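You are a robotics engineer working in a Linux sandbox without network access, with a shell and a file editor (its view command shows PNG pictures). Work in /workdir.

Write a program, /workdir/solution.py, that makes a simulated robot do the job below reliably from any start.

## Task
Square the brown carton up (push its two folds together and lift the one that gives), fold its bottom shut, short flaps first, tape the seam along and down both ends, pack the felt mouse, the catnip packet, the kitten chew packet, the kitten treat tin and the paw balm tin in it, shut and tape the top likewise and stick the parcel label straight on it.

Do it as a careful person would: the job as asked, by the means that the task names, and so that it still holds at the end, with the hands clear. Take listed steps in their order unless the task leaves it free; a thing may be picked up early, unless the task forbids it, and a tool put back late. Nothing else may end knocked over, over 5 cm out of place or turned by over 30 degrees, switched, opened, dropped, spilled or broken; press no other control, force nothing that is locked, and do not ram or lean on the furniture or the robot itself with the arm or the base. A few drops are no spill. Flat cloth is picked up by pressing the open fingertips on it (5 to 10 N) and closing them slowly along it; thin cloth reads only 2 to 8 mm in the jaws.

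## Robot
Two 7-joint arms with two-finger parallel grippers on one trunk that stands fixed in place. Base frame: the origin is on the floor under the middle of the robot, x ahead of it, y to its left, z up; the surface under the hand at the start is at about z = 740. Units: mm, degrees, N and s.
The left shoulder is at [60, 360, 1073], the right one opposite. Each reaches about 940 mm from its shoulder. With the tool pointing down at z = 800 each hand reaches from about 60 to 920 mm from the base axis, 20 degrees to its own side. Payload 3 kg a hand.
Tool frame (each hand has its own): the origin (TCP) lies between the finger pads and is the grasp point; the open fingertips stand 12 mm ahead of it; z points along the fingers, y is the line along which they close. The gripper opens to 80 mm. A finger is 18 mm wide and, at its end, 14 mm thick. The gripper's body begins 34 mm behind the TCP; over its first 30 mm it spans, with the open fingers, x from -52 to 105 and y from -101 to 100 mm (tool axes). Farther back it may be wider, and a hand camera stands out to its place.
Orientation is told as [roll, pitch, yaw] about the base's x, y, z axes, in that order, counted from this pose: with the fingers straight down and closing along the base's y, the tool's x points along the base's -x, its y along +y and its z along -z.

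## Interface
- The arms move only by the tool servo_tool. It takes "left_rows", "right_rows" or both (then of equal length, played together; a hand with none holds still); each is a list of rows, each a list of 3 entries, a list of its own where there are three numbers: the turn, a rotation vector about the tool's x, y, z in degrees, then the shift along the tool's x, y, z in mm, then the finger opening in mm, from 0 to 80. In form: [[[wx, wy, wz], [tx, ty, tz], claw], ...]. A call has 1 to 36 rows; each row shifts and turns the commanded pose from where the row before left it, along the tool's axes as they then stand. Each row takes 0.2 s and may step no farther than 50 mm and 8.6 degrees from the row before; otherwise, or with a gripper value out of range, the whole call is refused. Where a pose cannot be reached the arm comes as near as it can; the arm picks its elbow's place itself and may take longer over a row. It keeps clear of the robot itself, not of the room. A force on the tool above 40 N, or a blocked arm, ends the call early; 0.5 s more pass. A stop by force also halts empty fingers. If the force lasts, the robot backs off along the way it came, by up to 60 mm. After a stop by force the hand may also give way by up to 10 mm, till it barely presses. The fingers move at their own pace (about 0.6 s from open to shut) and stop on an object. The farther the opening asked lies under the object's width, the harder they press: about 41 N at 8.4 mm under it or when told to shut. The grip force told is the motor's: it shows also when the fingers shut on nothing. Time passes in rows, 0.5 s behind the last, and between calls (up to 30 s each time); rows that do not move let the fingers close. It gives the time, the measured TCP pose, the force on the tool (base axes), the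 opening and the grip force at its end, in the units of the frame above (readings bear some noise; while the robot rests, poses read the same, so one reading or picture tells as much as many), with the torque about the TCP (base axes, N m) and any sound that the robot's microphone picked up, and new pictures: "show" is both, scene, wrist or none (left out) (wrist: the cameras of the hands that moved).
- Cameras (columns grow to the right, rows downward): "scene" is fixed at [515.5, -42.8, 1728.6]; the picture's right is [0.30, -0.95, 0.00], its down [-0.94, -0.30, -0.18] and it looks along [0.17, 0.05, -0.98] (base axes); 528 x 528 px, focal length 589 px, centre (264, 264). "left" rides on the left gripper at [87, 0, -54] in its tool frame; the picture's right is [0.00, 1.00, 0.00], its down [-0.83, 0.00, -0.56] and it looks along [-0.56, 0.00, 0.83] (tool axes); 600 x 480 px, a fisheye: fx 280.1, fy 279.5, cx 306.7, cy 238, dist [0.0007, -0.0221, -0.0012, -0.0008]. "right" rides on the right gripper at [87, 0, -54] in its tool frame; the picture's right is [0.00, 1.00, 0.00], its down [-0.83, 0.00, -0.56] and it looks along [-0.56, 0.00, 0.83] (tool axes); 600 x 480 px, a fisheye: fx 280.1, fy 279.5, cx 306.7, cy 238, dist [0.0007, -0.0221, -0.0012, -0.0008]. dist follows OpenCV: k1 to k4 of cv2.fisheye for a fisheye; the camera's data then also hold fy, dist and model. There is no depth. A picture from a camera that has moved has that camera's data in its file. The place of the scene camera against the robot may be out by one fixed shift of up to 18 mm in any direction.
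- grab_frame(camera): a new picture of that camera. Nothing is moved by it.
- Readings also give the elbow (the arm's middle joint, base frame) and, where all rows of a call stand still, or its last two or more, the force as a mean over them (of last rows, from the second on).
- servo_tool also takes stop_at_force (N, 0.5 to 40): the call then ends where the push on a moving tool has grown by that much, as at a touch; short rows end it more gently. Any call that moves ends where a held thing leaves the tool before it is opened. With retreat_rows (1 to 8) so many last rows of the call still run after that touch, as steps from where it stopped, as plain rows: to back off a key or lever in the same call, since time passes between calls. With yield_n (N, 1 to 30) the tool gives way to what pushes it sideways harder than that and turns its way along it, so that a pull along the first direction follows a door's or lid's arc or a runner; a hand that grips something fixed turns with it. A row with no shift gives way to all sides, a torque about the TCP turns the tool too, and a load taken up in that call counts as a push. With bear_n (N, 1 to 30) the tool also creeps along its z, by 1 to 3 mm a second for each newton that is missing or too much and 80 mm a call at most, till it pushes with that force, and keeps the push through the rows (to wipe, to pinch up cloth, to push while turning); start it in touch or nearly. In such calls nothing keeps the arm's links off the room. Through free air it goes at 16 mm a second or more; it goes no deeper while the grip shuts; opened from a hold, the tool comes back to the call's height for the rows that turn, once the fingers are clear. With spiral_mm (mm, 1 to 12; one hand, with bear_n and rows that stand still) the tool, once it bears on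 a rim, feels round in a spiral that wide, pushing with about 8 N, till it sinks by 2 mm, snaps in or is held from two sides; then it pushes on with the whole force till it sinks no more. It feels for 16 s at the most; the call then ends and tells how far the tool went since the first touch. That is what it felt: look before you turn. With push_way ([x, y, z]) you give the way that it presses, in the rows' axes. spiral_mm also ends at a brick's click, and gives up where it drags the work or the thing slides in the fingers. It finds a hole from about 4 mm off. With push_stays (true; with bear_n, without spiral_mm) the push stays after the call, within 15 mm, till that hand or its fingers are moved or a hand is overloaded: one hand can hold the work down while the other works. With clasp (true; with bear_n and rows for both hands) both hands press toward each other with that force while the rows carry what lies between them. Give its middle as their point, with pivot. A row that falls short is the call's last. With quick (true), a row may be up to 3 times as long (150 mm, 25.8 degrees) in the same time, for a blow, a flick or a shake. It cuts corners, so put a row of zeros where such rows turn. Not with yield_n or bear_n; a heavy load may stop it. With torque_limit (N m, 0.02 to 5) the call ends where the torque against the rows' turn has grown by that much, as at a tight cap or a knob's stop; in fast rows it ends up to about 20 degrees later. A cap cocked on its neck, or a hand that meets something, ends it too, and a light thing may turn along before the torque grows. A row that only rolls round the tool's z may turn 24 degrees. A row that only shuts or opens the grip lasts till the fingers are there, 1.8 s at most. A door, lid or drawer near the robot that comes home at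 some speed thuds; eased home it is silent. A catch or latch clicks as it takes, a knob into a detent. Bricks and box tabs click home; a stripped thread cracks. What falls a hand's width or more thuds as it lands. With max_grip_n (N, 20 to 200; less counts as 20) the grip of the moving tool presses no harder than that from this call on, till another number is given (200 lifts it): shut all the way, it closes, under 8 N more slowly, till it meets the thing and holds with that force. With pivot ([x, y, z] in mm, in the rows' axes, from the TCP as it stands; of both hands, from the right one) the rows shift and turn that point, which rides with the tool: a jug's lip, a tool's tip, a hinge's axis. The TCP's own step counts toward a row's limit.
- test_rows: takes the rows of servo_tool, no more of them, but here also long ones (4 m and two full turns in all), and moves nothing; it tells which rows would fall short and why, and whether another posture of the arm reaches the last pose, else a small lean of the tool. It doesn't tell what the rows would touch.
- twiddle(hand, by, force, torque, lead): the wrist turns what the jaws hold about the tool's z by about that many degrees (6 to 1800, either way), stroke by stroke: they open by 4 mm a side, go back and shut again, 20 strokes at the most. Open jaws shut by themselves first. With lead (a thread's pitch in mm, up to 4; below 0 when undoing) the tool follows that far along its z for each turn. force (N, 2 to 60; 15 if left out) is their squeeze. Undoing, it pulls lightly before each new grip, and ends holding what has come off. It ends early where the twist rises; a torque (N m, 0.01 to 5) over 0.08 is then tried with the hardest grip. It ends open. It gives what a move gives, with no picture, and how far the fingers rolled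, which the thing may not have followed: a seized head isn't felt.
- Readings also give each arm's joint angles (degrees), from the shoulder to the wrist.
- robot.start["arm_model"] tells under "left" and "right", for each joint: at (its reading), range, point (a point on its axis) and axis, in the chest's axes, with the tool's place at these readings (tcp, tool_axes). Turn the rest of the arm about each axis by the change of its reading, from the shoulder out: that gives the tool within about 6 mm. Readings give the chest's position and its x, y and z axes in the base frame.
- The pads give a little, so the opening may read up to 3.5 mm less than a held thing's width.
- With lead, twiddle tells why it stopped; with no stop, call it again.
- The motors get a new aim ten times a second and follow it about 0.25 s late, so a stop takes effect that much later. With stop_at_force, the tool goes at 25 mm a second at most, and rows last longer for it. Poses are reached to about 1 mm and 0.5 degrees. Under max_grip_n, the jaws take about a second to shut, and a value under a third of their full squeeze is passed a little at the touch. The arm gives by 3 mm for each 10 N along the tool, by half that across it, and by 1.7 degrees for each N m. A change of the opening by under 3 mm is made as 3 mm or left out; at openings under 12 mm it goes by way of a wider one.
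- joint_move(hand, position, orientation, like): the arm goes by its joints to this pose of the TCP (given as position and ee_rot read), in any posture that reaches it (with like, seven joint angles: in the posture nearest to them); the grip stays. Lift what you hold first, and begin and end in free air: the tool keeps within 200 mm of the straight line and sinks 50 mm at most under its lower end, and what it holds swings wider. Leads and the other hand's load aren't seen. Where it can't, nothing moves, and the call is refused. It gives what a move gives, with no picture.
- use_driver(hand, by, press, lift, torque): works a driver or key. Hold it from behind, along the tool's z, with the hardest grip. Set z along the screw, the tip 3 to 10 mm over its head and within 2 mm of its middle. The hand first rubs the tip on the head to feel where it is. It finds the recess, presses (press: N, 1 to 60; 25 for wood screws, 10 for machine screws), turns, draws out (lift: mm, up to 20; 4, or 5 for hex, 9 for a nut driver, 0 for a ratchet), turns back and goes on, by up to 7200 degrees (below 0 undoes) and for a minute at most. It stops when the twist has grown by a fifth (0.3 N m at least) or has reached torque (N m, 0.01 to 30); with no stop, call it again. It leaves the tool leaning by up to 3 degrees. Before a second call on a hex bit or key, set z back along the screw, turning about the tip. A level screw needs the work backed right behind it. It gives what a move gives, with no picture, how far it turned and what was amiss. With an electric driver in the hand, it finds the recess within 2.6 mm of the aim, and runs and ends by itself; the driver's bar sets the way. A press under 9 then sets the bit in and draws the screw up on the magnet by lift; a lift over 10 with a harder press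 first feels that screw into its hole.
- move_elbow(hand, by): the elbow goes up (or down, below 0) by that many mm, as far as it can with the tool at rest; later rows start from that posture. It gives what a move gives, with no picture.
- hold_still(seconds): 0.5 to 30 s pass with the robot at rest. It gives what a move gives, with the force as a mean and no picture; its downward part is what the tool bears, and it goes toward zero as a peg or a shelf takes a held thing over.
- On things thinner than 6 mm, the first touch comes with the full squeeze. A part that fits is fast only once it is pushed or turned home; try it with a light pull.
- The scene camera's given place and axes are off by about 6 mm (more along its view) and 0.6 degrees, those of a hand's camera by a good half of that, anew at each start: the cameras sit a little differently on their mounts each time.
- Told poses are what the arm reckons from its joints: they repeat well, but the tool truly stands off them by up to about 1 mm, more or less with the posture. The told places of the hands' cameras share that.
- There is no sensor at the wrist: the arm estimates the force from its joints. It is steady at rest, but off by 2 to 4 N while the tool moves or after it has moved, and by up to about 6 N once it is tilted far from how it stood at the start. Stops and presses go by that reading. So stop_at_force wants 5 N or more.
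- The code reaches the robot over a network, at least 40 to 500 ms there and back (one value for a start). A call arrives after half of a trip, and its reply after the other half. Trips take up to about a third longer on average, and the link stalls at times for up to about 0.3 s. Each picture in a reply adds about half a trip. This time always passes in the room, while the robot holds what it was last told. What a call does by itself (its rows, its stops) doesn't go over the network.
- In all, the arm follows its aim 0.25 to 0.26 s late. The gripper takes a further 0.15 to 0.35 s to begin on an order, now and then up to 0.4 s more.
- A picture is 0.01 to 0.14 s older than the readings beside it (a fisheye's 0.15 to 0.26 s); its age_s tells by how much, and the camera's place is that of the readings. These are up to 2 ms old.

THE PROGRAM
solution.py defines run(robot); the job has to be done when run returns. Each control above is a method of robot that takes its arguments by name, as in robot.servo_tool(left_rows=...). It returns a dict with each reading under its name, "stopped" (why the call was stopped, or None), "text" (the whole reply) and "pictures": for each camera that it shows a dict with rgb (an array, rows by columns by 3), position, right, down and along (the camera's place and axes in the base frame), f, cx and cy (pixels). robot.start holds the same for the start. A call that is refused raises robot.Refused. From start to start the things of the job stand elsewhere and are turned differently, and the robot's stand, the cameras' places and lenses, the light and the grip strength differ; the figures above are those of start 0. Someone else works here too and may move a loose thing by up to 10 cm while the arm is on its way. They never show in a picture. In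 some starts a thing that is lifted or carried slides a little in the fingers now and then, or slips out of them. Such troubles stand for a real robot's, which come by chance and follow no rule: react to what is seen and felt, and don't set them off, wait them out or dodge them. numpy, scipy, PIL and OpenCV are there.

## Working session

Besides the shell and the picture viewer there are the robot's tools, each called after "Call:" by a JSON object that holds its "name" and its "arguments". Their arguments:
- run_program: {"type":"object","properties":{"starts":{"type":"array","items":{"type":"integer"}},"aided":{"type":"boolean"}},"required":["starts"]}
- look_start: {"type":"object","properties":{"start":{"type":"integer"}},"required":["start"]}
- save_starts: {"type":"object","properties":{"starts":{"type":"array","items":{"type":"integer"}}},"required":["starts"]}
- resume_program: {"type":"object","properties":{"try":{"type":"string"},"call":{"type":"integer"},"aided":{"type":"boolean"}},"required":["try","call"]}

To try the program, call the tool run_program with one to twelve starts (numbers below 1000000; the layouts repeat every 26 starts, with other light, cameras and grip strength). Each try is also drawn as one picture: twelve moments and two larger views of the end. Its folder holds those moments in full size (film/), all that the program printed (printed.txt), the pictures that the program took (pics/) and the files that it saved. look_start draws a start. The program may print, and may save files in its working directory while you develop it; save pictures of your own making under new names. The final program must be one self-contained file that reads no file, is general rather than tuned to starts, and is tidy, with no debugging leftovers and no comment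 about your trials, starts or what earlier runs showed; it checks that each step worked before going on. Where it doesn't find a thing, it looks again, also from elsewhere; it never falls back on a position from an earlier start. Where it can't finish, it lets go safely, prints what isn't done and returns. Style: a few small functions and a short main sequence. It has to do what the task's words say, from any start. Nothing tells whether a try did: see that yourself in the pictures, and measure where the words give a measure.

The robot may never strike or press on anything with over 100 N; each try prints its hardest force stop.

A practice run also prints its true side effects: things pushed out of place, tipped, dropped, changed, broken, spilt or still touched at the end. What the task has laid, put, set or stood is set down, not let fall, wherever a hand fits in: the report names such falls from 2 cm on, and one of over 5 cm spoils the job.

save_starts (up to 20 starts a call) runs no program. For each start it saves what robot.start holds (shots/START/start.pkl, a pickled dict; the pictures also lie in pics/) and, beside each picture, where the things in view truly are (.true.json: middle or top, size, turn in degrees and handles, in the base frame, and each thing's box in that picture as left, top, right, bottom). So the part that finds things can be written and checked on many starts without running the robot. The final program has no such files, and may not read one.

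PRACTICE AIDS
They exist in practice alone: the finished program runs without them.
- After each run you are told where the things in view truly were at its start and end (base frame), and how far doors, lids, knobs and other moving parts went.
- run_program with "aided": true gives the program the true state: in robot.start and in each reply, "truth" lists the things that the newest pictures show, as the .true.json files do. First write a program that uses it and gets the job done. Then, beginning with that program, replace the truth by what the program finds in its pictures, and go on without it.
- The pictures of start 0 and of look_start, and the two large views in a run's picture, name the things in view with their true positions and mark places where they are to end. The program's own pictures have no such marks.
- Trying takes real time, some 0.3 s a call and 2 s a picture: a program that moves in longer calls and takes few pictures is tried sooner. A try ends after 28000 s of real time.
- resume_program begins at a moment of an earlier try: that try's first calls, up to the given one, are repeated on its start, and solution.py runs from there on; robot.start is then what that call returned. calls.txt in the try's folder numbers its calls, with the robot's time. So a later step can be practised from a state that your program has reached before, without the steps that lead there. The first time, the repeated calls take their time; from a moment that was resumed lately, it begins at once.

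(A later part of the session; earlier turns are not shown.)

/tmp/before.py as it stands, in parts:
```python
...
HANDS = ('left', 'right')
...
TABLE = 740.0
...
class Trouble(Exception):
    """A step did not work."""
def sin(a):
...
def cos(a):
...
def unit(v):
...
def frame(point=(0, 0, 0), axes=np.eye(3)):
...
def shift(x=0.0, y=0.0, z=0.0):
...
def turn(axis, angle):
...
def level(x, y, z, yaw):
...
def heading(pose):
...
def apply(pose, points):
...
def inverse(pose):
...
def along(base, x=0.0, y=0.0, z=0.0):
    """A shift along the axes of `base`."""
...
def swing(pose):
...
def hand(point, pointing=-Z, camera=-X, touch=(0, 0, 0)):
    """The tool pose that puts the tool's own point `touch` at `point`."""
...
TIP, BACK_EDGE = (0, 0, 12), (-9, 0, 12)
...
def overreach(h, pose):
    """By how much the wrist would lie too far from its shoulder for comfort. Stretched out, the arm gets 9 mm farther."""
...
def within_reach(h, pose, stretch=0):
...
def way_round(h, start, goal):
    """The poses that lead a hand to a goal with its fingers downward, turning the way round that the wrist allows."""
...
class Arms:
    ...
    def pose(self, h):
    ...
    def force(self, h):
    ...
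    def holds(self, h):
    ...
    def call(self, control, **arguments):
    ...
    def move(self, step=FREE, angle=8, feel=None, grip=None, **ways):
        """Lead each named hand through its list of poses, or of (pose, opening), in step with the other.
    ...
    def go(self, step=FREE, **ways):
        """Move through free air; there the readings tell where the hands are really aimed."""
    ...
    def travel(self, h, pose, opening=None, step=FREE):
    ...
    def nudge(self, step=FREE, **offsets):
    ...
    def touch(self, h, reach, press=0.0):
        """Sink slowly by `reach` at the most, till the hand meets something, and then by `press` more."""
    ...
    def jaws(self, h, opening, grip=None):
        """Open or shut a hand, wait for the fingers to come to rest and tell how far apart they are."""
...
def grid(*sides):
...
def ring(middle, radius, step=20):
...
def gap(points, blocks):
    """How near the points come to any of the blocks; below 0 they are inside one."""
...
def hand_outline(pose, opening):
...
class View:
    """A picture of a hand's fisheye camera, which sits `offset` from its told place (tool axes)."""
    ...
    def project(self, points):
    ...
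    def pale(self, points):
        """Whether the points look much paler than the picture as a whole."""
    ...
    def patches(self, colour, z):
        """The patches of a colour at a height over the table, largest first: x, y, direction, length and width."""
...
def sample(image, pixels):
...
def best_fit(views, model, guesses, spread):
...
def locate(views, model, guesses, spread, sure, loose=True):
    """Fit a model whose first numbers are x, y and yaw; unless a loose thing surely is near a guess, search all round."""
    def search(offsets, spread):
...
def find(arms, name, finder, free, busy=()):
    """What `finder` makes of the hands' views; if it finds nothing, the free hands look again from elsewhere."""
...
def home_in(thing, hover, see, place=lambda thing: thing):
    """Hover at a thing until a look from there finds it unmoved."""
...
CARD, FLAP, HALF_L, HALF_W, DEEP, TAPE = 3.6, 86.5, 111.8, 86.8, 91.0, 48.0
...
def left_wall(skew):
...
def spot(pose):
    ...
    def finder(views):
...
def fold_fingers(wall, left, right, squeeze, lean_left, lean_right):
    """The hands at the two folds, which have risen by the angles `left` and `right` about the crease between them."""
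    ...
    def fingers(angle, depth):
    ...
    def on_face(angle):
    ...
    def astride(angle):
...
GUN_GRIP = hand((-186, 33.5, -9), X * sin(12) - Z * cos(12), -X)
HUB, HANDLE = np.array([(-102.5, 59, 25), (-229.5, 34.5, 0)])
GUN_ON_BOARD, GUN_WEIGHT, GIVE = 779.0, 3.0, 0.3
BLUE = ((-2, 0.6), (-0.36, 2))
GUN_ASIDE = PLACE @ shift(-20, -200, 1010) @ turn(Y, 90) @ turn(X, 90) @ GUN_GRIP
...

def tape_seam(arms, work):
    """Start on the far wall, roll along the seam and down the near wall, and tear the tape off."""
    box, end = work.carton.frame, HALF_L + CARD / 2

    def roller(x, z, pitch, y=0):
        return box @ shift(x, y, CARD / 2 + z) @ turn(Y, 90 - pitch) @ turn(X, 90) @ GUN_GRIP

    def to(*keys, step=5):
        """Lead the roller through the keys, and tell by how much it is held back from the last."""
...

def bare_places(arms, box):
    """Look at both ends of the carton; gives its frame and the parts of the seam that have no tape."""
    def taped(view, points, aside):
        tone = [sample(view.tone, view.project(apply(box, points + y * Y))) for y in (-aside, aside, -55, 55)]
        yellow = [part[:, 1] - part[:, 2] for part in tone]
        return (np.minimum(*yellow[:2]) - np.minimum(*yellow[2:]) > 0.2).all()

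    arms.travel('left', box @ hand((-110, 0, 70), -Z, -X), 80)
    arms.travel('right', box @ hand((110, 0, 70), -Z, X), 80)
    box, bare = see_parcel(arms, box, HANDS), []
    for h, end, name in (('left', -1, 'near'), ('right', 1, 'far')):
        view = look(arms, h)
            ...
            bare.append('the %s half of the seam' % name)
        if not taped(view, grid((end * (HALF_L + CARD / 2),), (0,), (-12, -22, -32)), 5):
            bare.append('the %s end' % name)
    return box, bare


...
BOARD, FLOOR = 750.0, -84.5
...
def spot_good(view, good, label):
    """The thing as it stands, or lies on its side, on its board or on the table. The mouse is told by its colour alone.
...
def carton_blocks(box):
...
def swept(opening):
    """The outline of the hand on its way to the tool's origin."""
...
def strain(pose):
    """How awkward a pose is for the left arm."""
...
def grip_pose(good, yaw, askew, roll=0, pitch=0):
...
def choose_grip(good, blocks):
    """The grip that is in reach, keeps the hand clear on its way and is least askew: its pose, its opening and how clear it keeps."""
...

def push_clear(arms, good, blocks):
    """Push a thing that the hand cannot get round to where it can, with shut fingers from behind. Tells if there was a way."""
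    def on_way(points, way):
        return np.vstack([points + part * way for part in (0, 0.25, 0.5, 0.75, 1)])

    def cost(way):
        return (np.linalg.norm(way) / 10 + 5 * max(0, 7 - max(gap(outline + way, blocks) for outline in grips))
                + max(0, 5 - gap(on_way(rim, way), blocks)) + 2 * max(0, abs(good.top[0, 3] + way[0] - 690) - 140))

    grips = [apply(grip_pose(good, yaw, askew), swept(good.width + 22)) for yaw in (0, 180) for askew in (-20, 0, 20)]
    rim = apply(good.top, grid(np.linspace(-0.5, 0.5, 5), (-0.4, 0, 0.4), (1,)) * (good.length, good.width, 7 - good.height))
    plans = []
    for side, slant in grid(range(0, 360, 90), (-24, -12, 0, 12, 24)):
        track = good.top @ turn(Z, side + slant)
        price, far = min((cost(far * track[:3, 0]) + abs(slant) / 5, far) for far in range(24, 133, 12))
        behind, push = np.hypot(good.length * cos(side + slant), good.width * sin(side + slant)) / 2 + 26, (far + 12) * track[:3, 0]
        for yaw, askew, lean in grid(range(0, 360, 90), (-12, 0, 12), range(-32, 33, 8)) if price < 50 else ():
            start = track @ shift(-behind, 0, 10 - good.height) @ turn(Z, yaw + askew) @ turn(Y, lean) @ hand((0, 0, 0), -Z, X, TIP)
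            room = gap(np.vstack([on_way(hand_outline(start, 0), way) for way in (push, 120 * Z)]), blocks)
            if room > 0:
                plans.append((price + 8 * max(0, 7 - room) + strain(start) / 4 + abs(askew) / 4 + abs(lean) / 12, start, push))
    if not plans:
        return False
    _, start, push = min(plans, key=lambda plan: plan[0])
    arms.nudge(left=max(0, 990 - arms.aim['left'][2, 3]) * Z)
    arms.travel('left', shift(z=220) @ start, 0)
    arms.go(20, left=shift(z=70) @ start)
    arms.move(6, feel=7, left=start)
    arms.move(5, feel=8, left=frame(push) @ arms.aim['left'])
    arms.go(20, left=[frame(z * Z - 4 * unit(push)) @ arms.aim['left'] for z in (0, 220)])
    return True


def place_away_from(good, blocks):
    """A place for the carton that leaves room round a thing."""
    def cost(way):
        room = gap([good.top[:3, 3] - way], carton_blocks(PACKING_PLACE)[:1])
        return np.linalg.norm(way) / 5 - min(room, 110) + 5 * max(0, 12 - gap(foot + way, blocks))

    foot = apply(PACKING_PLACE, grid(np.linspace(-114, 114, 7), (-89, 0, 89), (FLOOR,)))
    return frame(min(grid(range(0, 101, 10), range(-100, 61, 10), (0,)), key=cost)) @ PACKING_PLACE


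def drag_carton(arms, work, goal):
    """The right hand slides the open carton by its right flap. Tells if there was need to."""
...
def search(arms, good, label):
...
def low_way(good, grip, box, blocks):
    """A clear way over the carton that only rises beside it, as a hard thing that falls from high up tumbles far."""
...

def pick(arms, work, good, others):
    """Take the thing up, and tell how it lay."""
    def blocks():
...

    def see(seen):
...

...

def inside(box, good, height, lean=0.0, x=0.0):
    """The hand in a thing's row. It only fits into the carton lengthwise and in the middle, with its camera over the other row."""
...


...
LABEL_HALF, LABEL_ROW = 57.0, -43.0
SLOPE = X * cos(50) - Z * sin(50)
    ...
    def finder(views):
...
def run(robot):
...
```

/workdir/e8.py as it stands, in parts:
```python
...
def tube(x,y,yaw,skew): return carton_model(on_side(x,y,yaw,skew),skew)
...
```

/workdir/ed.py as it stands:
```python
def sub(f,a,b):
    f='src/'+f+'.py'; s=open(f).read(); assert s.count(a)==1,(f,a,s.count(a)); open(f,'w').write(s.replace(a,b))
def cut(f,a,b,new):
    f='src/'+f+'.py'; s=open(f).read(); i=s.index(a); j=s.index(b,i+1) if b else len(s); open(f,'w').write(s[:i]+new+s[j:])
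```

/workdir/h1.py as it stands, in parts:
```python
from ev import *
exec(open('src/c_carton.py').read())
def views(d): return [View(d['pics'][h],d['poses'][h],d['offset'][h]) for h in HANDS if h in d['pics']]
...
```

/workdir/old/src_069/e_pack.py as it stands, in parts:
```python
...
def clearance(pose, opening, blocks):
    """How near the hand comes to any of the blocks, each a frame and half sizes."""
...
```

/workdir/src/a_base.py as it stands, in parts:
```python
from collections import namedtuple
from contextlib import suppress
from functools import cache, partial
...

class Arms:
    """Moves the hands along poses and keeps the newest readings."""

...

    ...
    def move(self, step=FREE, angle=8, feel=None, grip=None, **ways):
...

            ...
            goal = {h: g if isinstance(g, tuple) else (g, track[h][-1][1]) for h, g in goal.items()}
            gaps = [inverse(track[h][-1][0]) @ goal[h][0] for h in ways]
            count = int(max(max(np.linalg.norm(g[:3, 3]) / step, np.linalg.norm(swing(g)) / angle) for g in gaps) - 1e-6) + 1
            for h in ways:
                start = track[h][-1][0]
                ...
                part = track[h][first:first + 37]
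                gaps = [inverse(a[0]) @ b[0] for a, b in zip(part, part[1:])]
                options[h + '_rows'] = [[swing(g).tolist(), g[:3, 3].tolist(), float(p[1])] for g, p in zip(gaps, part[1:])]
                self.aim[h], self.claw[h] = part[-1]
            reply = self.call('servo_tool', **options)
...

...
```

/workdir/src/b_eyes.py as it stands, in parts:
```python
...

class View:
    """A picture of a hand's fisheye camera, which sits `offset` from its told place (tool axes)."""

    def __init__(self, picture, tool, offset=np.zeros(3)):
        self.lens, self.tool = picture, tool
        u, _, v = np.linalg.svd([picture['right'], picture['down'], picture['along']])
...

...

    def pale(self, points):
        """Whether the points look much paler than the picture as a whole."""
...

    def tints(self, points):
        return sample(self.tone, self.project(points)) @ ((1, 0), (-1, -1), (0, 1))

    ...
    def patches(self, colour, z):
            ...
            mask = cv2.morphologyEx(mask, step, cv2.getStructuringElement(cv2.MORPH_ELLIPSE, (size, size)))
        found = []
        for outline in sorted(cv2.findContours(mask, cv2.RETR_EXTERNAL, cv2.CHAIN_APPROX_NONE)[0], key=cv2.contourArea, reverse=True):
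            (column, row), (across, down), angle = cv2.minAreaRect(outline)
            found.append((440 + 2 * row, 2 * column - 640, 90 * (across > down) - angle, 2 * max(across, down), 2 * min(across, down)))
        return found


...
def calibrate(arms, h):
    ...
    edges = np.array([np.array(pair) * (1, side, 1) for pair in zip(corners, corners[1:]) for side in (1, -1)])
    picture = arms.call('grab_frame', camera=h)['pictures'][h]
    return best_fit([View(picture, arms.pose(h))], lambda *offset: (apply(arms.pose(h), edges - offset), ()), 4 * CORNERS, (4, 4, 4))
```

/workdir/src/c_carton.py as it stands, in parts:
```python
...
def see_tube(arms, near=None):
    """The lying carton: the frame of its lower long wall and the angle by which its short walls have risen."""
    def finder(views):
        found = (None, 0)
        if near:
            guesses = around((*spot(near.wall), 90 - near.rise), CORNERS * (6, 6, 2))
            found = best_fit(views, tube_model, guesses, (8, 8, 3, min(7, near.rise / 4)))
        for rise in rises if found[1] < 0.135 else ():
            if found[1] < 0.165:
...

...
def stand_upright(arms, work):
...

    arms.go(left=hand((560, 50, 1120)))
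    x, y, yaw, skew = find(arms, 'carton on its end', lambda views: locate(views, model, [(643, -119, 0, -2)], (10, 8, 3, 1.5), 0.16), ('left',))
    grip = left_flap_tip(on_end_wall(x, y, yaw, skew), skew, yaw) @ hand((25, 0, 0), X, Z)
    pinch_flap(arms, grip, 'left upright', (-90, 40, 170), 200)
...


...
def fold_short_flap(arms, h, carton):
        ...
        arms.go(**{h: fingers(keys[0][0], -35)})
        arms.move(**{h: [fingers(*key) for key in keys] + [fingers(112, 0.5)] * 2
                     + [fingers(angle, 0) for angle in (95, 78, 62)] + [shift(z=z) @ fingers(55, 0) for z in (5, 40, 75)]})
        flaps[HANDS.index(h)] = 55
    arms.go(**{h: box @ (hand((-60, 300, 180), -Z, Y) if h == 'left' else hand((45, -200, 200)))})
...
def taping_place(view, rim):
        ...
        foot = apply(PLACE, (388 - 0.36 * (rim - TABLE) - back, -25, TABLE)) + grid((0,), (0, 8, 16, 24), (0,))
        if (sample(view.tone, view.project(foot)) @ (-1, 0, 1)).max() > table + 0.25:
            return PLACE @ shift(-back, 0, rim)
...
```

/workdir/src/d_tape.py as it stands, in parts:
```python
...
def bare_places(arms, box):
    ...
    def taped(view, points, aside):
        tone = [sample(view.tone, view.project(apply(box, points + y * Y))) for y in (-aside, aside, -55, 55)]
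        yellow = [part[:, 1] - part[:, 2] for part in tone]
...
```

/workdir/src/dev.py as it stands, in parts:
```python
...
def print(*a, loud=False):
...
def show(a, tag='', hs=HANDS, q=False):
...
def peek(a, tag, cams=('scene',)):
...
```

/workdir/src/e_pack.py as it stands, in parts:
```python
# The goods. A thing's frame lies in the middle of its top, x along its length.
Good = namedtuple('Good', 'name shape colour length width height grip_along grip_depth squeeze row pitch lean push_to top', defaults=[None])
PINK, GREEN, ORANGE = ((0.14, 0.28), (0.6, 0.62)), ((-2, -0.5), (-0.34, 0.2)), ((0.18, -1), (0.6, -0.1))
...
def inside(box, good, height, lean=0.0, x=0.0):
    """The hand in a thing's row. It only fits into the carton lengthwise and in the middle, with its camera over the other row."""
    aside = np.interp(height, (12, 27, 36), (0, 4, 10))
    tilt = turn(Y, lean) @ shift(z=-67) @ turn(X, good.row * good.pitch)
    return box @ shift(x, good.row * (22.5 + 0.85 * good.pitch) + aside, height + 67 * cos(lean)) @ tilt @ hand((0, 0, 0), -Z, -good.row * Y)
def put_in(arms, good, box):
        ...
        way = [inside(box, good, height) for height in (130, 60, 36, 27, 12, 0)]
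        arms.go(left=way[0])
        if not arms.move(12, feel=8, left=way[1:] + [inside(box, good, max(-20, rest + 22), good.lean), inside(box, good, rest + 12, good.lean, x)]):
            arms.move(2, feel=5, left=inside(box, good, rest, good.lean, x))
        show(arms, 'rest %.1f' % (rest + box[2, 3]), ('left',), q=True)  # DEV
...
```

```bash
cd /workdir && cat > e1.py <<'EOF'
from ed import *
cut('d_tape','def tape_seam','def bare_places','''def roller(box, x, z, pitch, y=0):
    """The hand that holds the gun's roller at a place counted from the middle of the seam."""
    return box @ shift(x, y, CARD / 2 + z) @ turn(Y, 90 - pitch) @ turn(X, 90) @ GUN_GRIP


def lead_roller(arms, box, *keys, step=5):
    """Lead the roller through the keys, and tell by how much it is held back from the last along the seam."""
    arms.heard = ''  # DEV
    arms.move(step, right=[roller(box, *key) for key in keys])
    back = inverse(box) @ (arms.pose('right') - arms.aim['right']) @ inverse(GUN_GRIP)
    print('  roller', np.array(keys[-1]), back[:3, 3], 'F', arms.force('right'), arms.last['right_moment'], 'w', arms.width('right'), arms.heard[6:], np.round(arms.last['right_joint angles']).astype(int))  # DEV
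    return back[0, 3]


def roll_on_top(arms, box, stops, z):
    """Roll from stop to stop, and trim the roller's height for an even push. Gives the last height."""
    for x in stops:
        lead_roller(arms, box, (x, z, 0), step=8)
        push = (arms.force('right')[2] + GUN_WEIGHT + (arms.pose('right') - arms.aim['right'])[2, 3] / GIVE) / 2
        if x < 100 and push < 4:
            raise Trouble('the roller has lost the carton')
        z += np.clip((11 - push) * -GIVE, -3.5, 2)
    return z


def roll_on_wall(arms, box, side, pitch, z, last):
    """Press till the arm gives or the gun begins to prise the jaws open, and keep that up while rolling."""
    x, width = END + 18, arms.width('right')
    free = lead_roller(arms, box, (side * x, z, pitch))
    while side * (last - z) > 0:
        back = side * (lead_roller(arms, box, (side * x, z, pitch), step=4) - free)
        firm = back > 2.8 or arms.width('right') > width + 0.5
        x, z = x - np.clip(3.8 - back, 0, 1 if firm else 2.5), z + side * (7 if firm else 0.5)
        if x < END - 8:
            raise Trouble("the roller does not meet the carton's end")
    lead_roller(arms, box, (side * x, last, pitch), step=4)
    return x


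def tape_far_end(arms, box):
    """Roll up the far wall and onto the seam. Gives the roller's height."""
    arms.go(right=[roller(box, *key) for key in ((150, 90, 0), (138, -5, -25), (133, -38, -46))])
    x = roll_on_wall(arms, box, 1, -46, -38, -9)
    lead_roller(arms, box, (x + 4, 0, -46), (x + 3, 11, -46), (END, 17, -40), (END - 6, 17, -5))
    z = roll_on_top(arms, box, [END - 10] * 3 + [70], 11)
    lead_roller(arms, box, (64, z + 7, 0))
    return z


def tape_near_end(arms, box, z):
    """Roll down the near wall, while the left hand holds the carton, and tear the tape off."""
    lead_roller(arms, box, (-END + 2, z + 6, 10), (-END - 8, z + 5, 30), (-END - 18, 10, 52),
                (-END - 22, -2, 52), (-END - 22, -14, 52))
    hold = box @ hand((35, 0, CARD / 2), -Z, Y, TIP)
    try:
        arms.go(left=[shift(z=45) @ hold, shift(z=8) @ hold])
        arms.touch('left', 20, 4.5)
        show(arms, 'hold')  # DEV
        roll_on_wall(arms, box, -1, 52, -15, -42)
    finally:
        lead_roller(arms, box, (-END - 35, -42, 52), (-END - 48, -10, 40, -25), (-END - 48, 35, 24, -105), step=25)


def tape_seam(arms, work):
    """Lay one strip from the far wall to the near one. The left hand holds the flaps till the tape does."""
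    box = work.carton.frame
    z = tape_far_end(arms, box)
    way = (628 - box[0, 3]) / box[0, 0] * box[:3, 0]  # The gun can only get at the near end farther off.
    arms.nudge(4, left=way + 3 * unit(way), right=way)
    box = frame(way) @ box
    work.carton, aside = work.carton._replace(frame=box), box @ hand((30, 230, 110), -Z, Y)
    print('   expected', spot(box)); peek(arms, 'shifted', ('left',))  # DEV
    z = roll_on_top(arms, box, [56, 32], z)
    arms.nudge(10, left=30 * Z)
    arms.go(left=[box @ hand((-60, 110, 70)), aside])
    tape_near_end(arms, box, roll_on_top(arms, box, [-10, -60, -END + 6], z))
    arms.nudge(20, left=50 * Z)
    arms.go(left=aside)
    arms.go(right=roller(box, -60, 90, 0, -180))


''')
sub('d_tape','BLUE = ((-2','END = HALF_L + CARD / 2\nBLUE = ((-2')
sub('d_tape','grid((end * (HALF_L + CARD / 2),), (0,)','grid((end * END,), (0,)')
cut('e_pack','def pick(','def inside(','''def hover_at(arms, good, blocks):
    """Bring the hand over a thing. Gives the grip, whether it keeps clear of the blocks, and the way up from it."""
    grip, opening, room = choose_grip(good, blocks)
    now, above = arms.aim['left'], within_reach('left', grip @ shift(z=-130))
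    high = shift(min(0, 790 - above[0, 3]), 0, 985 - above[2, 3]) @ above
    if np.linalg.norm(swing(inverse(above) @ now)) + np.linalg.norm((above - now)[:3, 3]) > 40:
        arms.nudge(left=max(0, 970 - now[2, 3]) * Z + min(0, 790 - now[0, 3]) * X)
        arms.travel('left', high, opening)
    arms.go(left=(above if room > 2.5 else high, opening))
    return grip, room > 2.5, [above, high]


def grasp(arms, good):
    """Shut the jaws gently; if they meet nothing, the thing may lie on its other side."""
    for width in (good.width, good.height):
        if not arms.holds('left') or arms.claw['left'] > good.width:
            arms.jaws('left', max(0, width - good.squeeze), grip=20)
    print('   grip', arms.width('left'), arms.last['left_grip_force'])  # DEV
    if not arms.holds('left') or arms.width('left') > max(good.width, good.height) + 6:
        raise Trouble('the %s is not well in the fingers' % good.name)


def pick(arms, work, good, others):
    """Take the thing up, making room round it if need be, and tell how it lay."""
    def blocks():
        return others + carton_blocks(work.carton.frame)

    def see(seen):
        return find(arms, good.name, lambda views: spot_good(views[0], seen, work.label), ('left',))

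    def hover(seen):
        return hover_at(arms, seen, blocks())

    for tries_left in (3, 2, 1, 0):
        seen = home_in(search(arms, good, work.label), hover, see, lambda seen: seen.top)
        grip, clear, way_up = hover(seen)
        if clear or not tries_left:
            break
        if not (drag_carton(arms, work, place_away_from(seen, others)) or push_clear(arms, seen, blocks())):
            break
    if clear:
        arms.go(left=grip @ shift(z=-45))
    if arms.move(12, feel=10, left=[grip] if clear else [way_up[0], grip]):
        raise Trouble('the hand met something on its way to the ' + good.name)
    grasp(arms, seen)
    arms.move(10, left=grip @ shift(z=-40))
    arms.move(25, left=low_way(seen, grip, work.carton.frame, blocks()) or way_up)
    return seen


''')
cut('e_pack','def push_clear(','def place_away_from(','''def on_way(points, way):
    return np.vstack([points + part * way for part in (0, 0.25, 0.5, 0.75, 1)])


def pushes(good, blocks):
    """The pushes that bring a thing to where the hand gets round it: their cost, the hand's first pose and its way."""
    def cost(way):
        return (np.linalg.norm(way) / 10 + 5 * max(0, 7 - max(gap(outline + way, blocks) for outline in grips))
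                + max(0, 5 - gap(on_way(rim, way), blocks)) + 2 * max(0, abs(good.top[0, 3] + way[0] - 690) - 140))

    grips = [apply(grip_pose(good, yaw, askew), swept(good.width + 22)) for yaw in (0, 180) for askew in (-20, 0, 20)]
    size = good.length, good.width, 7 - good.height
    rim = apply(good.top, grid(np.linspace(-0.5, 0.5, 5), (-0.4, 0, 0.4), (1,)) * size)
    for side, slant in grid(range(0, 360, 90), (-24, -12, 0, 12, 24)):
        track = good.top @ turn(Z, side + slant)
        price, far = min((cost(far * track[:3, 0]) + abs(slant) / 5, far) for far in range(24, 133, 12))
        back = np.hypot(good.length * cos(side + slant), good.width * sin(side + slant)) / 2 + 26
        behind, push = track @ shift(-back, 0, 10 - good.height), (far + 12) * track[:3, 0]
        for yaw, askew, lean in grid(range(0, 360, 90), (-12, 0, 12), range(-32, 33, 8)) if price < 50 else ():
            start = behind @ turn(Z, yaw + askew) @ turn(Y, lean) @ hand((0, 0, 0), -Z, X, TIP)
            room = gap(np.vstack([on_way(hand_outline(start, 0), way) for way in (push, 120 * Z)]), blocks)
            if room > 0:
                yield price + 8 * max(0, 7 - room) + strain(start) / 4 + abs(askew) / 4 + abs(lean) / 12, start, push


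def push_clear(arms, good, blocks):
    """Push a thing that the hand cannot get round into the open, with shut fingers. Tells if there was a way."""
    plans = list(pushes(good, blocks))
    if not plans:
        return False
    _, start, push = min(plans, key=lambda plan: plan[0])
    print('   push', _, push, heading(start), start[:3, 2], gap(np.vstack([on_way(hand_outline(start, 0), way) for way in (push, 120 * Z)]), blocks))  # DEV
    arms.nudge(left=max(0, 990 - arms.aim['left'][2, 3]) * Z)
    arms.travel('left', shift(z=220) @ start, 0)
    arms.go(20, left=shift(z=70) @ start)
    arms.move(6, feel=7, left=start)
    show(arms, 'behind %s' % start[:3, 3], ('left',), q=True)  # DEV
    arms.move(5, feel=8, left=frame(push) @ arms.aim['left'])
    show(arms, 'pushed', ('left',), q=True)  # DEV
    arms.go(20, left=[frame(z * Z - 4 * unit(push)) @ arms.aim['left'] for z in (0, 220)])
    return True


''')
EOF
python3 e1.py && python3 fin.py /tmp/before.py && for f in src/?_*.py; do grep -v '# DEV' $f | awk -v f=$f 'length>120 {print substr(f,5,1) ":" $0}'; done
```

```text
unused {'__init__', '_'} undefined set()
1544 lines; longest 159 ; over 130: 26
[(28, 'move'), (26, 'pick'), (25, 'edge_profiles'), (23, 'shut_long_flaps'), (22, 'lay_on_end_wall'), (22, 'bend_creases'), (21, 'stick_label'), (20, 'spot_good')]
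a:    """By how much the wrist would lie too far from its shoulder for comfort. Stretched out, the arm gets 9 mm farther."""
a:            count = int(max(max(np.linalg.norm(g[:3, 3]) / step, np.linalg.norm(swing(g)) / angle) for g in gaps) - 1e-6) + 1
a:                options[h + '_rows'] = [[swing(g).tolist(), g[:3, 3].tolist(), float(p[1])] for g, p in zip(gaps, part[1:])]
a:        self.go(step, **{h: [(p, self.claw[h] if opening is None else opening) for p in way_round(h, self.aim[h], pose)]})
b:    return apply(pose, np.vstack([grid((-9, 9), (-out, -out + 14, out - 14, out), (12, -10)), grid((-9, 9), (-out - 10, out + 10), (-20,)),
b:                                  grid((-31, 0, 31), np.linspace(-102, 102, 13), (-34, -60, -90)), grid((-60, 74, 108), (-15, 15), (-41, -75)),
b:        return np.stack([self.lens['cx'] + self.lens['f'] * x * scale, self.lens['cy'] + self.lens['fy'] * y * scale], -1)
b:        seen = (np.linalg.norm(pixels - (self.lens['cx'], self.lens['cy']), axis=-1) < 285) & (4 < pixels[..., 1]) & (pixels[..., 1] < 405)
b:        return np.median(sample(self.tone, self.project(points))[:, 2]) > np.median(self.tone[100:400, 150:450, 2]) + 0.4
b:        """A colour is the least and the most of red and of blue over green, counted from what most of the ground looks like."""
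b:        for outline in sorted(cv2.findContours(mask, cv2.RETR_EXTERNAL, cv2.CHAIN_APPROX_NONE)[0], key=cv2.contourArea, reverse=True):
b:            found.append((440 + 2 * row, 2 * column - 640, 90 * (across > down) - angle, 2 * max(across, down), 2 * min(across, down)))
b:    return cv2.remap(image, rows, None, cv2.INTER_LINEAR, borderMode=cv2.BORDER_REPLICATE).reshape(*pixels.shape[:-1], 3)
b:            strips = sample(view.tone, pixels[seen, :, None] + np.arange(-reach - 1, reach + 2)[:, None] * normal[:, None, None]).mean(1)
b:    """Fit a model whose first numbers are x, y and yaw; unless a loose thing surely is near a guess, search all round."""
b:    return best_fit([View(picture, arms.pose(h))], lambda *offset: (apply(arms.pose(h), edges - offset), ()), 4 * CORNERS, (4, 4, 4))
c:    walls = (shift(-110) @ turn(Z, -90 - skew), shift(110) @ turn(Z, 90 - skew), inverse(left_wall(skew)), left_wall(skew) @ turn(Z, 180))
c:            blocks.append((middle @ shift(z=end * high) @ turn(X, -bend) @ shift(z=FLAP / 2), (half - 2.5, CARD / 2, FLAP / 2)))
c:    return level(x, y, TABLE + CARD, yaw) @ frame(axes=np.column_stack([-Y, Z, -X])) @ left_wall(skew) @ shift(z=DEEP / 2)
c:                found = max(found, best_fit(views, tube_model, guesses, (22, 22, 7, min(7, rise / 4))), key=lambda found: found[1])
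c:    for h, side, length, rise, lean, tip in (('left', 1, 220, left, lean_left, 10.6), ('right', -1, 170, right, lean_right, 9.6)):
c:        poses[h] = crease @ hand(fold, -Z * cos(lean) - side * Y * sin(lean), side * Y, (-9 - CARD * sin(max(left, right)), 0, tip))
c:    """The numbers for the fingers on the carton as it lies. The left ones lean out, so that they push at the crease itself."""
c:        arms.go(**{h: (shift(z=130) @ pose, 50) for h, pose in fold_fingers(expected.wall, 0, tube.rise, -8, -15, -15).items()})
c:         (7, 0, 0.5, 20, 8, 4, -2), (8, 0.4, 0.7, 35, 6, 4, -5), (10, 1, 0.7, 50, 4.5, 5, -6), (10, 1, 25, 60, 2, 15, 3),
c:        height = TABLE + (rim + 63.5 - TABLE) * sin(90 * part) + (grip[2, 3] - TABLE) * cos(90 * part) + min(130 * part, 25)
c:        way.append(shift(*grip[:2, 3] + part * ((650, -40) - grip[:2, 3]), height) @ turn(Y, 90 * part) @ frame(axes=grip[:3, :3]))
c:    arms.move(left=[crease @ turn(X, -bend) @ pinched for bend in (*np.linspace(0, 65, 13), 65, *np.linspace(65, 35, 5))])
c:        middle = level(*(start[:2, 3] + part * ((715, -120) - start[:2, 3])), height, heading(start) * (1 - part)) @ turn(Y, angle)
c:        return {h: middle @ hand(side * (HALF_W + CARD / 2 + slack) * Y, -side * Y, -Z, TIP) for h, side in zip(HANDS, (1, -1))}
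c:    x, y, yaw, skew = find(arms, 'carton on its end', lambda views: locate(views, model, [(643, -119, 0, -2)], (10, 8, 3, 1.5), 0.16), ('left',))
c:                     + [fingers(angle, 0) for angle in (95, 78, 62)] + [shift(z=z) @ fingers(55, 0) for z in (5, 40, 75)]})
c:    arms.move(left=[hold @ shift(out, 0, -up) for up, out in ((10, 0), (25, 3), (45, 8), (70, 15), (100, 25), (130, 40))])
c:    arms.move(right=[along(box, 0, -25, 25) @ on_face(35)] + [on_face(a) for a in (25, 35, 45, 55, 65, 75, 83, 88, 91, 94)])
c:    arms.move(15, left=[along(box, 0, 17) @ astride(first)] + [astride(angle) for angle in np.linspace(first - 7, 90, 18)])
c:    """Where the hand with the tape gun has room behind the carton: nearer than usual if the white leaflet leans there."""
d:    return np.vstack([edges, ring(gun @ frame(HUB - Z), 55), ring(gun @ frame(HUB), 37.5), ring(gun @ shift(2.5, 1, 26), 12)]), blocks
d:    """The gun on its board or, once its home there is known, on the table. Its hub and its handle look blue, unless there is glare."""
e:Good = namedtuple('Good', 'name shape colour length width height grip_along grip_depth squeeze row pitch lean push_to top', defaults=[None])
e:    patches = [(patch, base) for base in (BOARD, TABLE) for patch in view.patches(good.colour, base + 0.6 * good.height)[:6]
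e:               if patch[0] > 465 and -300 < patch[1] < 510 and patch[3] < 130 and np.linalg.norm(patch[:2] - view.place[:2]) < 360
e:    return twist / 20 + 5 * max(0, twist - 150) + 10 * max(overreach('left', pose @ shift(z=-back)) for back in (0, 45)) + folded
e:    """The grip that is in reach, keeps the hand clear on its way and is least askew: its pose, its opening and how clear it keeps."""
e:    outline = np.vstack([hand_outline(frame(), good.width), apply(inverse(grip) @ middle, grid((-1, 0, 1), (-1, 1), (-1,)) * half)])
e:    """The hand in a thing's row. It only fits into the carton lengthwise and in the middle, with its camera over the other row."""
e:    return box @ shift(x, good.row * (22.5 + 0.85 * good.pitch) + aside, height + 67 * cos(lean)) @ tilt @ hand((0, 0, 0), -Z, -good.row * Y)
e:    rest = FLOOR + max(26 if good.row < 0 else 31, (good.height - good.grip_depth) * cos(good.lean) + good.width / 2 * sin(good.lean))
e:        if not arms.move(12, feel=8, left=way[1:] + [inside(box, good, max(-20, rest + 22), good.lean), inside(box, good, rest + 12, good.lean, x)]):
e:        arms.move(15, left=[pose for pose in way[::-1] if pose[2, 3] > arms.aim['left'][2, 3]] + [inside(box, good, 150)])
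e:        arms.move(left=[(inside(box, good, FLOOR + 29, lean * (1 - part), first + (last - first) * part), part * opening) for part in np.linspace(0.1, 1, 10)])
e:    """Look into the carton from above the thing's own row, then from above the other, and tell whether the thing is there."""
f:    for way in ([(pinch, 12)] * 3 + shut, shut, shut, *[along(label, x, 0, z) @ pinch for x, z in ((8, 22), (15, 40), (45, 95))]):
f:    """Lay the hanging label on the front flap from its far end, hold it there while the fingers come off the glue, and press it on."""
f:        return box @ hand((LABEL_HALF + 5 - chord * cos(angle), LABEL_ROW + 1, CARD / 2 + rise + chord * sin(angle)), SLOPE, Y, TIP)
f:    label = find(arms, 'label on the carton', lambda views: locate(views, model, [spot(box @ shift(y=LABEL_ROW))], (10, 10, 4), 0.35), ('right',))
```

```bash
cd /workdir && cat > e1.py <<'EOF'
from ed import *
def S(f,*pairs):
    for a,b in zip(pairs[::2],pairs[1::2]): sub(f,a,b)
S('a_base',
'from collections import namedtuple\n','''"""Square up a flat carton, shut and tape its bottom, pack five goods, shut and tape its top and label it.

The hands' cameras find every thing. Each step checks its own result and raises Trouble if it did not work;
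the hands then draw back, and the step starts anew from what they see. The main sequence is run(), at the end.
"""
from collections import namedtuple
''',
'"""By how much the wrist would lie too far from its shoulder for comfort. Stretched out, the arm gets 9 mm farther."""',
'"""By how much the wrist would lie too far from its shoulder for comfort. At full stretch it gets 9 mm farther."""',
'''class Arms:
''','''def row_count(start, goal, step, angle):
    change = inverse(start) @ goal
    return int(max(np.linalg.norm(change[:3, 3]) / step, np.linalg.norm(swing(change)) / angle) - 1e-6) + 1


def servo_row(start, goal):
    change = inverse(start[0]) @ goal[0]
    return [swing(change).tolist(), change[:3, 3].tolist(), float(goal[1])]


class Arms:
''',
'''            gaps = [inverse(track[h][-1][0]) @ goal[h][0] for h in ways]
            count = int(max(max(np.linalg.norm(g[:3, 3]) / step, np.linalg.norm(swing(g)) / angle) for g in gaps) - 1e-6) + 1
''','''            count = max(row_count(track[h][-1][0], goal[h][0], step, angle) for h in ways)
''',
'''                gaps = [inverse(a[0]) @ b[0] for a, b in zip(part, part[1:])]
                options[h + '_rows'] = [[swing(g).tolist(), g[:3, 3].tolist(), float(p[1])] for g, p in zip(gaps, part[1:])]
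''','''                options[h + '_rows'] = list(map(servo_row, part, part[1:]))
''',
'''        self.go(step, **{h: [(p, self.claw[h] if opening is None else opening) for p in way_round(h, self.aim[h], pose)]})
''','''        opening = self.claw[h] if opening is None else opening
        self.go(step, **{h: [(p, opening) for p in way_round(h, self.aim[h], pose)]})
''')
cut('b_eyes','    return apply(pose, np.vstack([grid((-9, 9)','\n\nclass View','''    fingers = grid((-9, 9), (-out, -out + 14, out - 14, out), (12, -10))
    knuckles = grid((-9, 9), (-out - 10, out + 10), (-20,))
    body = grid((-31, 0, 31), np.linspace(-102, 102, 13), (-34, -60, -90))
    camera = grid((-60, 74, 108), (-15, 15), (-41, -75))
    wrist = grid((-50, 0, 50), (-50, 0, 50), (-113, -160, -210))
    return apply(pose, np.vstack([fingers, knuckles, body, camera, wrist]))
''')
S('b_eyes',
"np.stack([self.lens['cx'] + self.lens['f'] * x * scale, self.lens['cy'] + self.lens['fy'] * y * scale], -1)",
"self.centre + np.stack([self.lens['f'] * x * scale, self.lens['fy'] * y * scale], -1)",
"self.lens, self.tool = picture, tool","self.lens, self.centre = picture, np.array([picture['cx'], picture['cy']])",
"pixels - (self.lens['cx'], self.lens['cy'])","pixels - self.centre",
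"        return np.median(sample(self.tone, self.project(points))[:, 2]) > np.median(self.tone[100:400, 150:450, 2]) + 0.4",
"        return np.median(self.tones(points)[:, 2]) > np.median(self.tone[100:400, 150:450, 2]) + 0.4",
"    def pale(self","    def tones(self, points):\n        return sample(self.tone, self.project(points))\n\n    def pale(self",
"return sample(self.tone, self.project(points)) @ (","return self.tones(points) @ (",
'"""A colour is the least and the most of red and of blue over green, counted from what most of the ground looks like."""',
'"""A colour is the least and the most of red and of blue over green, counted from the tint of the ground."""',
'''        found = []
        for outline in sorted(cv2.findContours(mask, cv2.RETR_EXTERNAL, cv2.CHAIN_APPROX_NONE)[0], key=cv2.contourArea, reverse=True):
            (column, row), (across, down), angle = cv2.minAreaRect(outline)
            found.append((440 + 2 * row, 2 * column - 640, 90 * (across > down) - angle, 2 * max(across, down), 2 * min(across, down)))
''','''        found, (outlines, _) = [], cv2.findContours(mask, cv2.RETR_EXTERNAL, cv2.CHAIN_APPROX_NONE)
        for outline in sorted(outlines, key=cv2.contourArea, reverse=True):
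            (column, row), sides, angle = cv2.minAreaRect(outline)
            direction = 90 * (sides[0] > sides[1]) - angle
            found.append((440 + 2 * row, 2 * column - 640, direction, 2 * max(sides), 2 * min(sides)))
''',
"    return cv2.remap(image, rows, None, cv2.INTER_LINEAR, borderMode=cv2.BORDER_REPLICATE).reshape(*pixels.shape[:-1], 3)",
"    values = cv2.remap(image, rows, None, cv2.INTER_LINEAR, borderMode=cv2.BORDER_REPLICATE)\n    return values.reshape(*pixels.shape[:-1], 3)",
"            strips = sample(view.tone, pixels[seen, :, None] + np.arange(-reach - 1, reach + 2)[:, None] * normal[:, None, None]).mean(1)",
"            across = np.arange(-reach - 1, reach + 2)[:, None] * normal[:, None, None]\n            strips = sample(view.tone, pixels[seen, :, None] + across).mean(1)",
'"""Fit a model whose first numbers are x, y and yaw; unless a loose thing surely is near a guess, search all round."""',
'"""Fit a model whose first numbers are x, y and yaw. Unless a loose thing surely is near a guess, search afar."""',
'''    picture = arms.call('grab_frame', camera=h)['pictures'][h]
    return best_fit([View(picture, arms.pose(h))], lambda''','''    view = View(arms.call('grab_frame', camera=h)['pictures'][h], arms.pose(h))
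    return best_fit([view], lambda''')
S('c_carton',
"turn(Z, 90 - skew), inverse(left_wall(skew)),","turn(Z, 90 - skew),\n             inverse(left_wall(skew)),",
"            blocks.append((middle @ shift(z=end * high) @ turn(X, -bend) @ shift(z=FLAP / 2), (half - 2.5, CARD / 2, FLAP / 2)))",
"            flap = middle @ shift(z=end * high) @ turn(X, -bend) @ shift(z=FLAP / 2)\n            blocks.append((flap, (half - 2.5, CARD / 2, FLAP / 2)))",
"    return level(x, y, TABLE + CARD, yaw) @ frame(axes=np.column_stack([-Y, Z, -X])) @ left_wall(skew) @ shift(z=DEEP / 2)",
"    wall = level(x, y, TABLE + CARD, yaw) @ frame(axes=np.column_stack([-Y, Z, -X]))\n    return wall @ left_wall(skew) @ shift(z=DEEP / 2)",
"                found = max(found, best_fit(views, tube_model, guesses, (22, 22, 7, min(7, rise / 4))), key=lambda found: found[1])",
"                wide = best_fit(views, tube_model, guesses, (22, 22, 7, min(7, rise / 4)))\n                found = wide if wide[1] > found[1] else found",
"lean_left, 10.6), ('right'","lean_left, 10.6),\n                                             ('right'",
"        poses[h] = crease @ hand(fold, -Z * cos(lean) - side * Y * sin(lean), side * Y, (-9 - CARD * sin(max(left, right)), 0, tip))",
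"        touch = (-9 - CARD * sin(max(left, right)), 0, tip)\n        poses[h] = crease @ hand(fold, -Z * cos(lean) - side * Y * sin(lean), side * Y, touch)",
"The left ones lean out, so that they push at the crease itself.","The left ones lean out, to push at the crease itself.",
"        arms.go(**{h: (shift(z=130) @ pose, 50) for h, pose in fold_fingers(expected.wall, 0, tube.rise, -8, -15, -15).items()})",
"        poses = fold_fingers(expected.wall, 0, tube.rise, -8, -15, -15)\n        arms.go(**{h: (shift(z=130) @ poses[h], 50) for h in HANDS})",
"(10, 1, 0.7, 50, 4.5, 5, -6), (10, 1, 25, 60, 2, 15, 3),\n         (12,","(10, 1, 0.7, 50, 4.5, 5, -6),\n         (10, 1, 25, 60, 2, 15, 3), (12,",
'''        height = TABLE + (rim + 63.5 - TABLE) * sin(90 * part) + (grip[2, 3] - TABLE) * cos(90 * part) + min(130 * part, 25)
        way.append(shift(*grip[:2, 3] + part * ((650, -40) - grip[:2, 3]), height) @ turn(Y, 90 * part) @ frame(axes=grip[:3, :3]))
''','''        height = TABLE + (rim + 63.5 - TABLE) * sin(90 * part) + (grip[2, 3] - TABLE) * cos(90 * part)
        place = shift(*grip[:2, 3] + part * ((650, -40) - grip[:2, 3]), height + min(130 * part, 25))
        way.append(place @ turn(Y, 90 * part) @ frame(axes=grip[:3, :3]))
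''',
"    arms.move(left=[crease @ turn(X, -bend) @ pinched for bend in (*np.linspace(0, 65, 13), 65, *np.linspace(65, 35, 5))])",
"    bends = (*np.linspace(0, 65, 13), 65, *np.linspace(65, 35, 5))\n    arms.move(left=[crease @ turn(X, -bend) @ pinched for bend in bends])",
'''        middle = level(*(start[:2, 3] + part * ((715, -120) - start[:2, 3])), height, heading(start) * (1 - part)) @ turn(Y, angle)
        return {h: middle @ hand(side * (HALF_W + CARD / 2 + slack) * Y, -side * Y, -Z, TIP) for h, side in zip(HANDS, (1, -1))}
''','''        place = start[:2, 3] + part * ((715, -120) - start[:2, 3])
        middle, out = level(*place, height, heading(start) * (1 - part)) @ turn(Y, angle), HALF_W + CARD / 2 + slack
        return {h: middle @ hand(side * out * Y, -side * Y, -Z, TIP) for h, side in zip(HANDS, (1, -1))}
''',
'''    arms.go(left=hand((560, 50, 1120)))
    x, y, yaw, skew = find(arms, 'carton on its end', lambda views: locate(views, model, [(643, -119, 0, -2)], (10, 8, 3, 1.5), 0.16), ('left',))
''','''    def finder(views):
        return locate(views, model, [(643, -119, 0, -2)], (10, 8, 3, 1.5), 0.16)

    arms.go(left=hand((560, 50, 1120)))
    x, y, yaw, skew = find(arms, 'carton on its end', finder, ('left',))
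''',
'''        arms.move(**{h: [fingers(*key) for key in keys] + [fingers(112, 0.5)] * 2
                     + [fingers(angle, 0) for angle in (95, 78, 62)] + [shift(z=z) @ fingers(55, 0) for z in (5, 40, 75)]})
''','''        keys += [(112, 0.5), (112, 0.5), (95, 0), (78, 0), (62, 0)]
        arms.move(**{h: [fingers(*key) for key in keys] + [shift(z=z) @ fingers(55, 0) for z in (5, 40, 75)]})
''',
"    arms.move(left=[hold @ shift(out, 0, -up) for up, out in ((10, 0), (25, 3), (45, 8), (70, 15), (100, 25), (130, 40))])",
"    way_out = (10, 0), (25, 3), (45, 8), (70, 15), (100, 25), (130, 40)\n    arms.move(left=[hold @ shift(out, 0, -up) for up, out in way_out])",
"[along(box, 0, -25, 25) @ on_face(35)] + [on_face(a) for a in (25, 35, 45, 55, 65, 75, 83, 88, 91, 94)])",
"[along(box, 0, -25, 25) @ on_face(35), *map(on_face, (25, 35, 45, 55, 65, 75, 83, 88, 91, 94))])",
"[along(box, 0, 17) @ astride(first)] + [astride(angle) for angle in np.linspace(first - 7, 90, 18)])",
"[along(box, 0, 17) @ astride(first), *map(astride, np.linspace(first - 7, 90, 18))])",
"Where the hand with the tape gun has room behind the carton: nearer than usual if the white leaflet leans there.",
"Where the tape gun has room behind the carton: nearer than usual if the white leaflet leans there.",
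"(sample(view.tone, view.project(foot)) @","(view.tones(foot) @")
S('d_tape',
"    return np.vstack([edges, ring(gun @ frame(HUB - Z), 55), ring(gun @ frame(HUB), 37.5), ring(gun @ shift(2.5, 1, 26), 12)]), blocks",
"    rings = ring(gun @ frame(HUB - Z), 55), ring(gun @ frame(HUB), 37.5), ring(gun @ shift(2.5, 1, 26), 12)\n    return np.vstack([edges, *rings]), blocks",
"Its hub and its handle look blue, unless there is glare.","Hub and handle are blue, but for glare.",
"sample(view.tone, view.project(apply(box, points + y * Y)))","view.tones(apply(box, points + y * Y))")
S('e_pack',
"Good = namedtuple('Good', 'name shape colour length width height grip_along grip_depth squeeze row pitch lean push_to top', defaults=[None])",
"Good = namedtuple('Good', 'name shape colour length width height grip_along grip_depth squeeze '\n                          'row pitch lean push_to top', defaults=[None])",
"# The goods. A thing's frame lies in the middle of its top, x along its length.\n",
"# The goods. A thing's frame lies in the middle of its top, x along its length. It goes into one of two rows\n# in the carton, where the hand holds it at a pitch and a lean, and may then be pushed along that row.\n",
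'''    patches = [(patch, base) for base in (BOARD, TABLE) for patch in view.patches(good.colour, base + 0.6 * good.height)[:6]
               if patch[0] > 465 and -300 < patch[1] < 510 and patch[3] < 130 and np.linalg.norm(patch[:2] - view.place[:2]) < 360
''','''    patches = [(patch, base) for base in (BOARD, TABLE)
               for patch in view.patches(good.colour, base + 0.6 * good.height)[:6]
               if patch[0] > 465 and -300 < patch[1] < 510 and patch[3] < 130
               and np.linalg.norm(patch[:2] - view.place[:2]) < 360
''',
"    return twist / 20 + 5 * max(0, twist - 150) + 10 * max(overreach('left', pose @ shift(z=-back)) for back in (0, 45)) + folded",
"    stretched = max(overreach('left', pose @ shift(z=-back)) for back in (0, 45))\n    return twist / 20 + 5 * max(0, twist - 150) + 10 * stretched + folded",
"The grip that is in reach, keeps the hand clear on its way and is least askew: its pose, its opening and how clear it keeps.",
"The grip that is in reach, keeps the hand clear and is least askew: its pose, its opening and its clearance.",
"    outline = np.vstack([hand_outline(frame(), good.width), apply(inverse(grip) @ middle, grid((-1, 0, 1), (-1, 1), (-1,)) * half)])",
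"    underside = apply(inverse(grip) @ middle, grid((-1, 0, 1), (-1, 1), (-1,)) * half)\n    outline = np.vstack([hand_outline(frame(), good.width), underside])",
"It only fits into the carton lengthwise and in the middle, with its camera over the other row.",
"It only fits in lengthwise and in the middle, its camera over the other row.",
'''    aside = np.interp(height, (12, 27, 36), (0, 4, 10))
''','''    y = good.row * (22.5 + 0.85 * good.pitch) + np.interp(height, (12, 27, 36), (0, 4, 10))
''',
"shift(x, good.row * (22.5 + 0.85 * good.pitch) + aside, height","shift(x, y, height",
'''    rest = FLOOR + max(26 if good.row < 0 else 31, (good.height - good.grip_depth) * cos(good.lean) + good.width / 2 * sin(good.lean))
    x = 0 if good.lean else 4
''','''    below = (good.height - good.grip_depth) * cos(good.lean) + good.width / 2 * sin(good.lean)
    rest, x = FLOOR + max(26 if good.row < 0 else 31, below), 0 if good.lean else 4
''',
'''        arms.go(left=way[0])
        if not arms.move(12, feel=8, left=way[1:] + [inside(box, good, max(-20, rest + 22), good.lean), inside(box, good, rest + 12, good.lean, x)]):
''','''        leaning = [inside(box, good, max(-20, rest + 22), good.lean), inside(box, good, rest + 12, good.lean, x)]
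        arms.go(left=way[0])
        if not arms.move(12, feel=8, left=way[1:] + leaning):
''',
"        arms.move(15, left=[pose for pose in way[::-1] if pose[2, 3] > arms.aim['left'][2, 3]] + [inside(box, good, 150)])",
"        way_up = [pose for pose in way[::-1] if pose[2, 3] > arms.aim['left'][2, 3]]\n        arms.move(15, left=way_up + [inside(box, good, 150)])",
"first + (last - first) * part), part * opening) for part","first + (last - first) * part), part * opening)\n                 for part",
"        arms.move(left=[(inside(box, good, FLOOR + 29, lean * (1 - part)","        sweep = [(inside(box, good, FLOOR + 29, lean * (1 - part)",
"for part in np.linspace(0.1, 1, 10)])","for part in np.linspace(0.1, 1, 10)]\n        arms.move(left=sweep)",
"Look into the carton from above the thing's own row, then from above the other, and tell whether the thing is there.",
"Look into the carton from above the thing's own row, then from above the other, and tell if it is there.")
S('f_label',
"    for way in ([(pinch, 12)] * 3 + shut, shut, shut, *[along(label, x, 0, z) @ pinch for x, z in ((8, 22), (15, 40), (45, 95))]):",
"    peel = [along(label, x, 0, z) @ pinch for x, z in ((8, 22), (15, 40), (45, 95))]\n    for way in ([(pinch, 12)] * 3 + shut, shut, shut, *peel):",
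"Lay the hanging label on the front flap from its far end, hold it there while the fingers come off the glue, and press it on.",
"Lay the hanging label on the front flap, hold it there while the fingers come off the glue, and press it on.",
"        return box @ hand((LABEL_HALF + 5 - chord * cos(angle), LABEL_ROW + 1, CARD / 2 + rise + chord * sin(angle)), SLOPE, Y, TIP)",
"        end = (LABEL_HALF + 5 - chord * cos(angle), LABEL_ROW + 1, CARD / 2 + rise + chord * sin(angle))\n        return box @ hand(end, SLOPE, Y, TIP)",
"    label = find(arms, 'label on the carton', lambda views: locate(views, model, [spot(box @ shift(y=LABEL_ROW))], (10, 10, 4), 0.35), ('right',))",
"    def finder(views):\n        return locate(views, model, [spot(box @ shift(y=LABEL_ROW))], (10, 10, 4), 0.35)\n\n    label = find(arms, 'label on the carton', finder, ('right',))")
EOF
python3 e1.py && python3 fin.py /tmp/after.py && for f in src/?_*.py; do grep -v '# DEV' $f | awk -v f=$f 'length>120 {print substr(f,5,1) ":" $0}'; done; grep -n "\.tool\b" src/*.py; cat b.sh
```

```text
unused {'_', '__init__'} undefined set()
1597 lines; longest 120 ; over 130: 0
[(26, 'pick'), (26, 'move'), (26, 'edge_profiles'), (23, 'shut_long_flaps'), (23, 'lay_on_end_wall'), (22, 'stick_label'), (22, 'spot_good'), (22, 'put_in')]
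cat src/a_base.py src/dev.py $(ls src/[b-y]_*.py) ${1:-src/z_main.py} > solution.py; python3 -c "import ast;ast.parse(open('solution.py').read())"
```

```bash
cd /workdir && (cat src/z_main.py; cat <<'EOF'
_run = run
def run(robot):
    f = open('rec.pkl', 'wb')
    def slim(r): return {k: v for k, v in r.items() if k != 'truth'}
    class R:
        start = robot.start; Refused = robot.Refused
        def __getattr__(s, name):
            def call(**a):
                try: r = getattr(robot, name)(**a)
                except robot.Refused as why: pickle.dump((name, a, str(why)), f); raise
                pickle.dump((name, a, slim(r)), f); return r
            return call
    pickle.dump(slim(robot.start), f); _run(R()); f.close()
EOF
) > t_rec.py && sh b.sh t_rec.py; df -h . | tail -1; du -sh runs
```

```text
/dev/vda        252G  8.0G   74G  10% /
6.3G	runs
```

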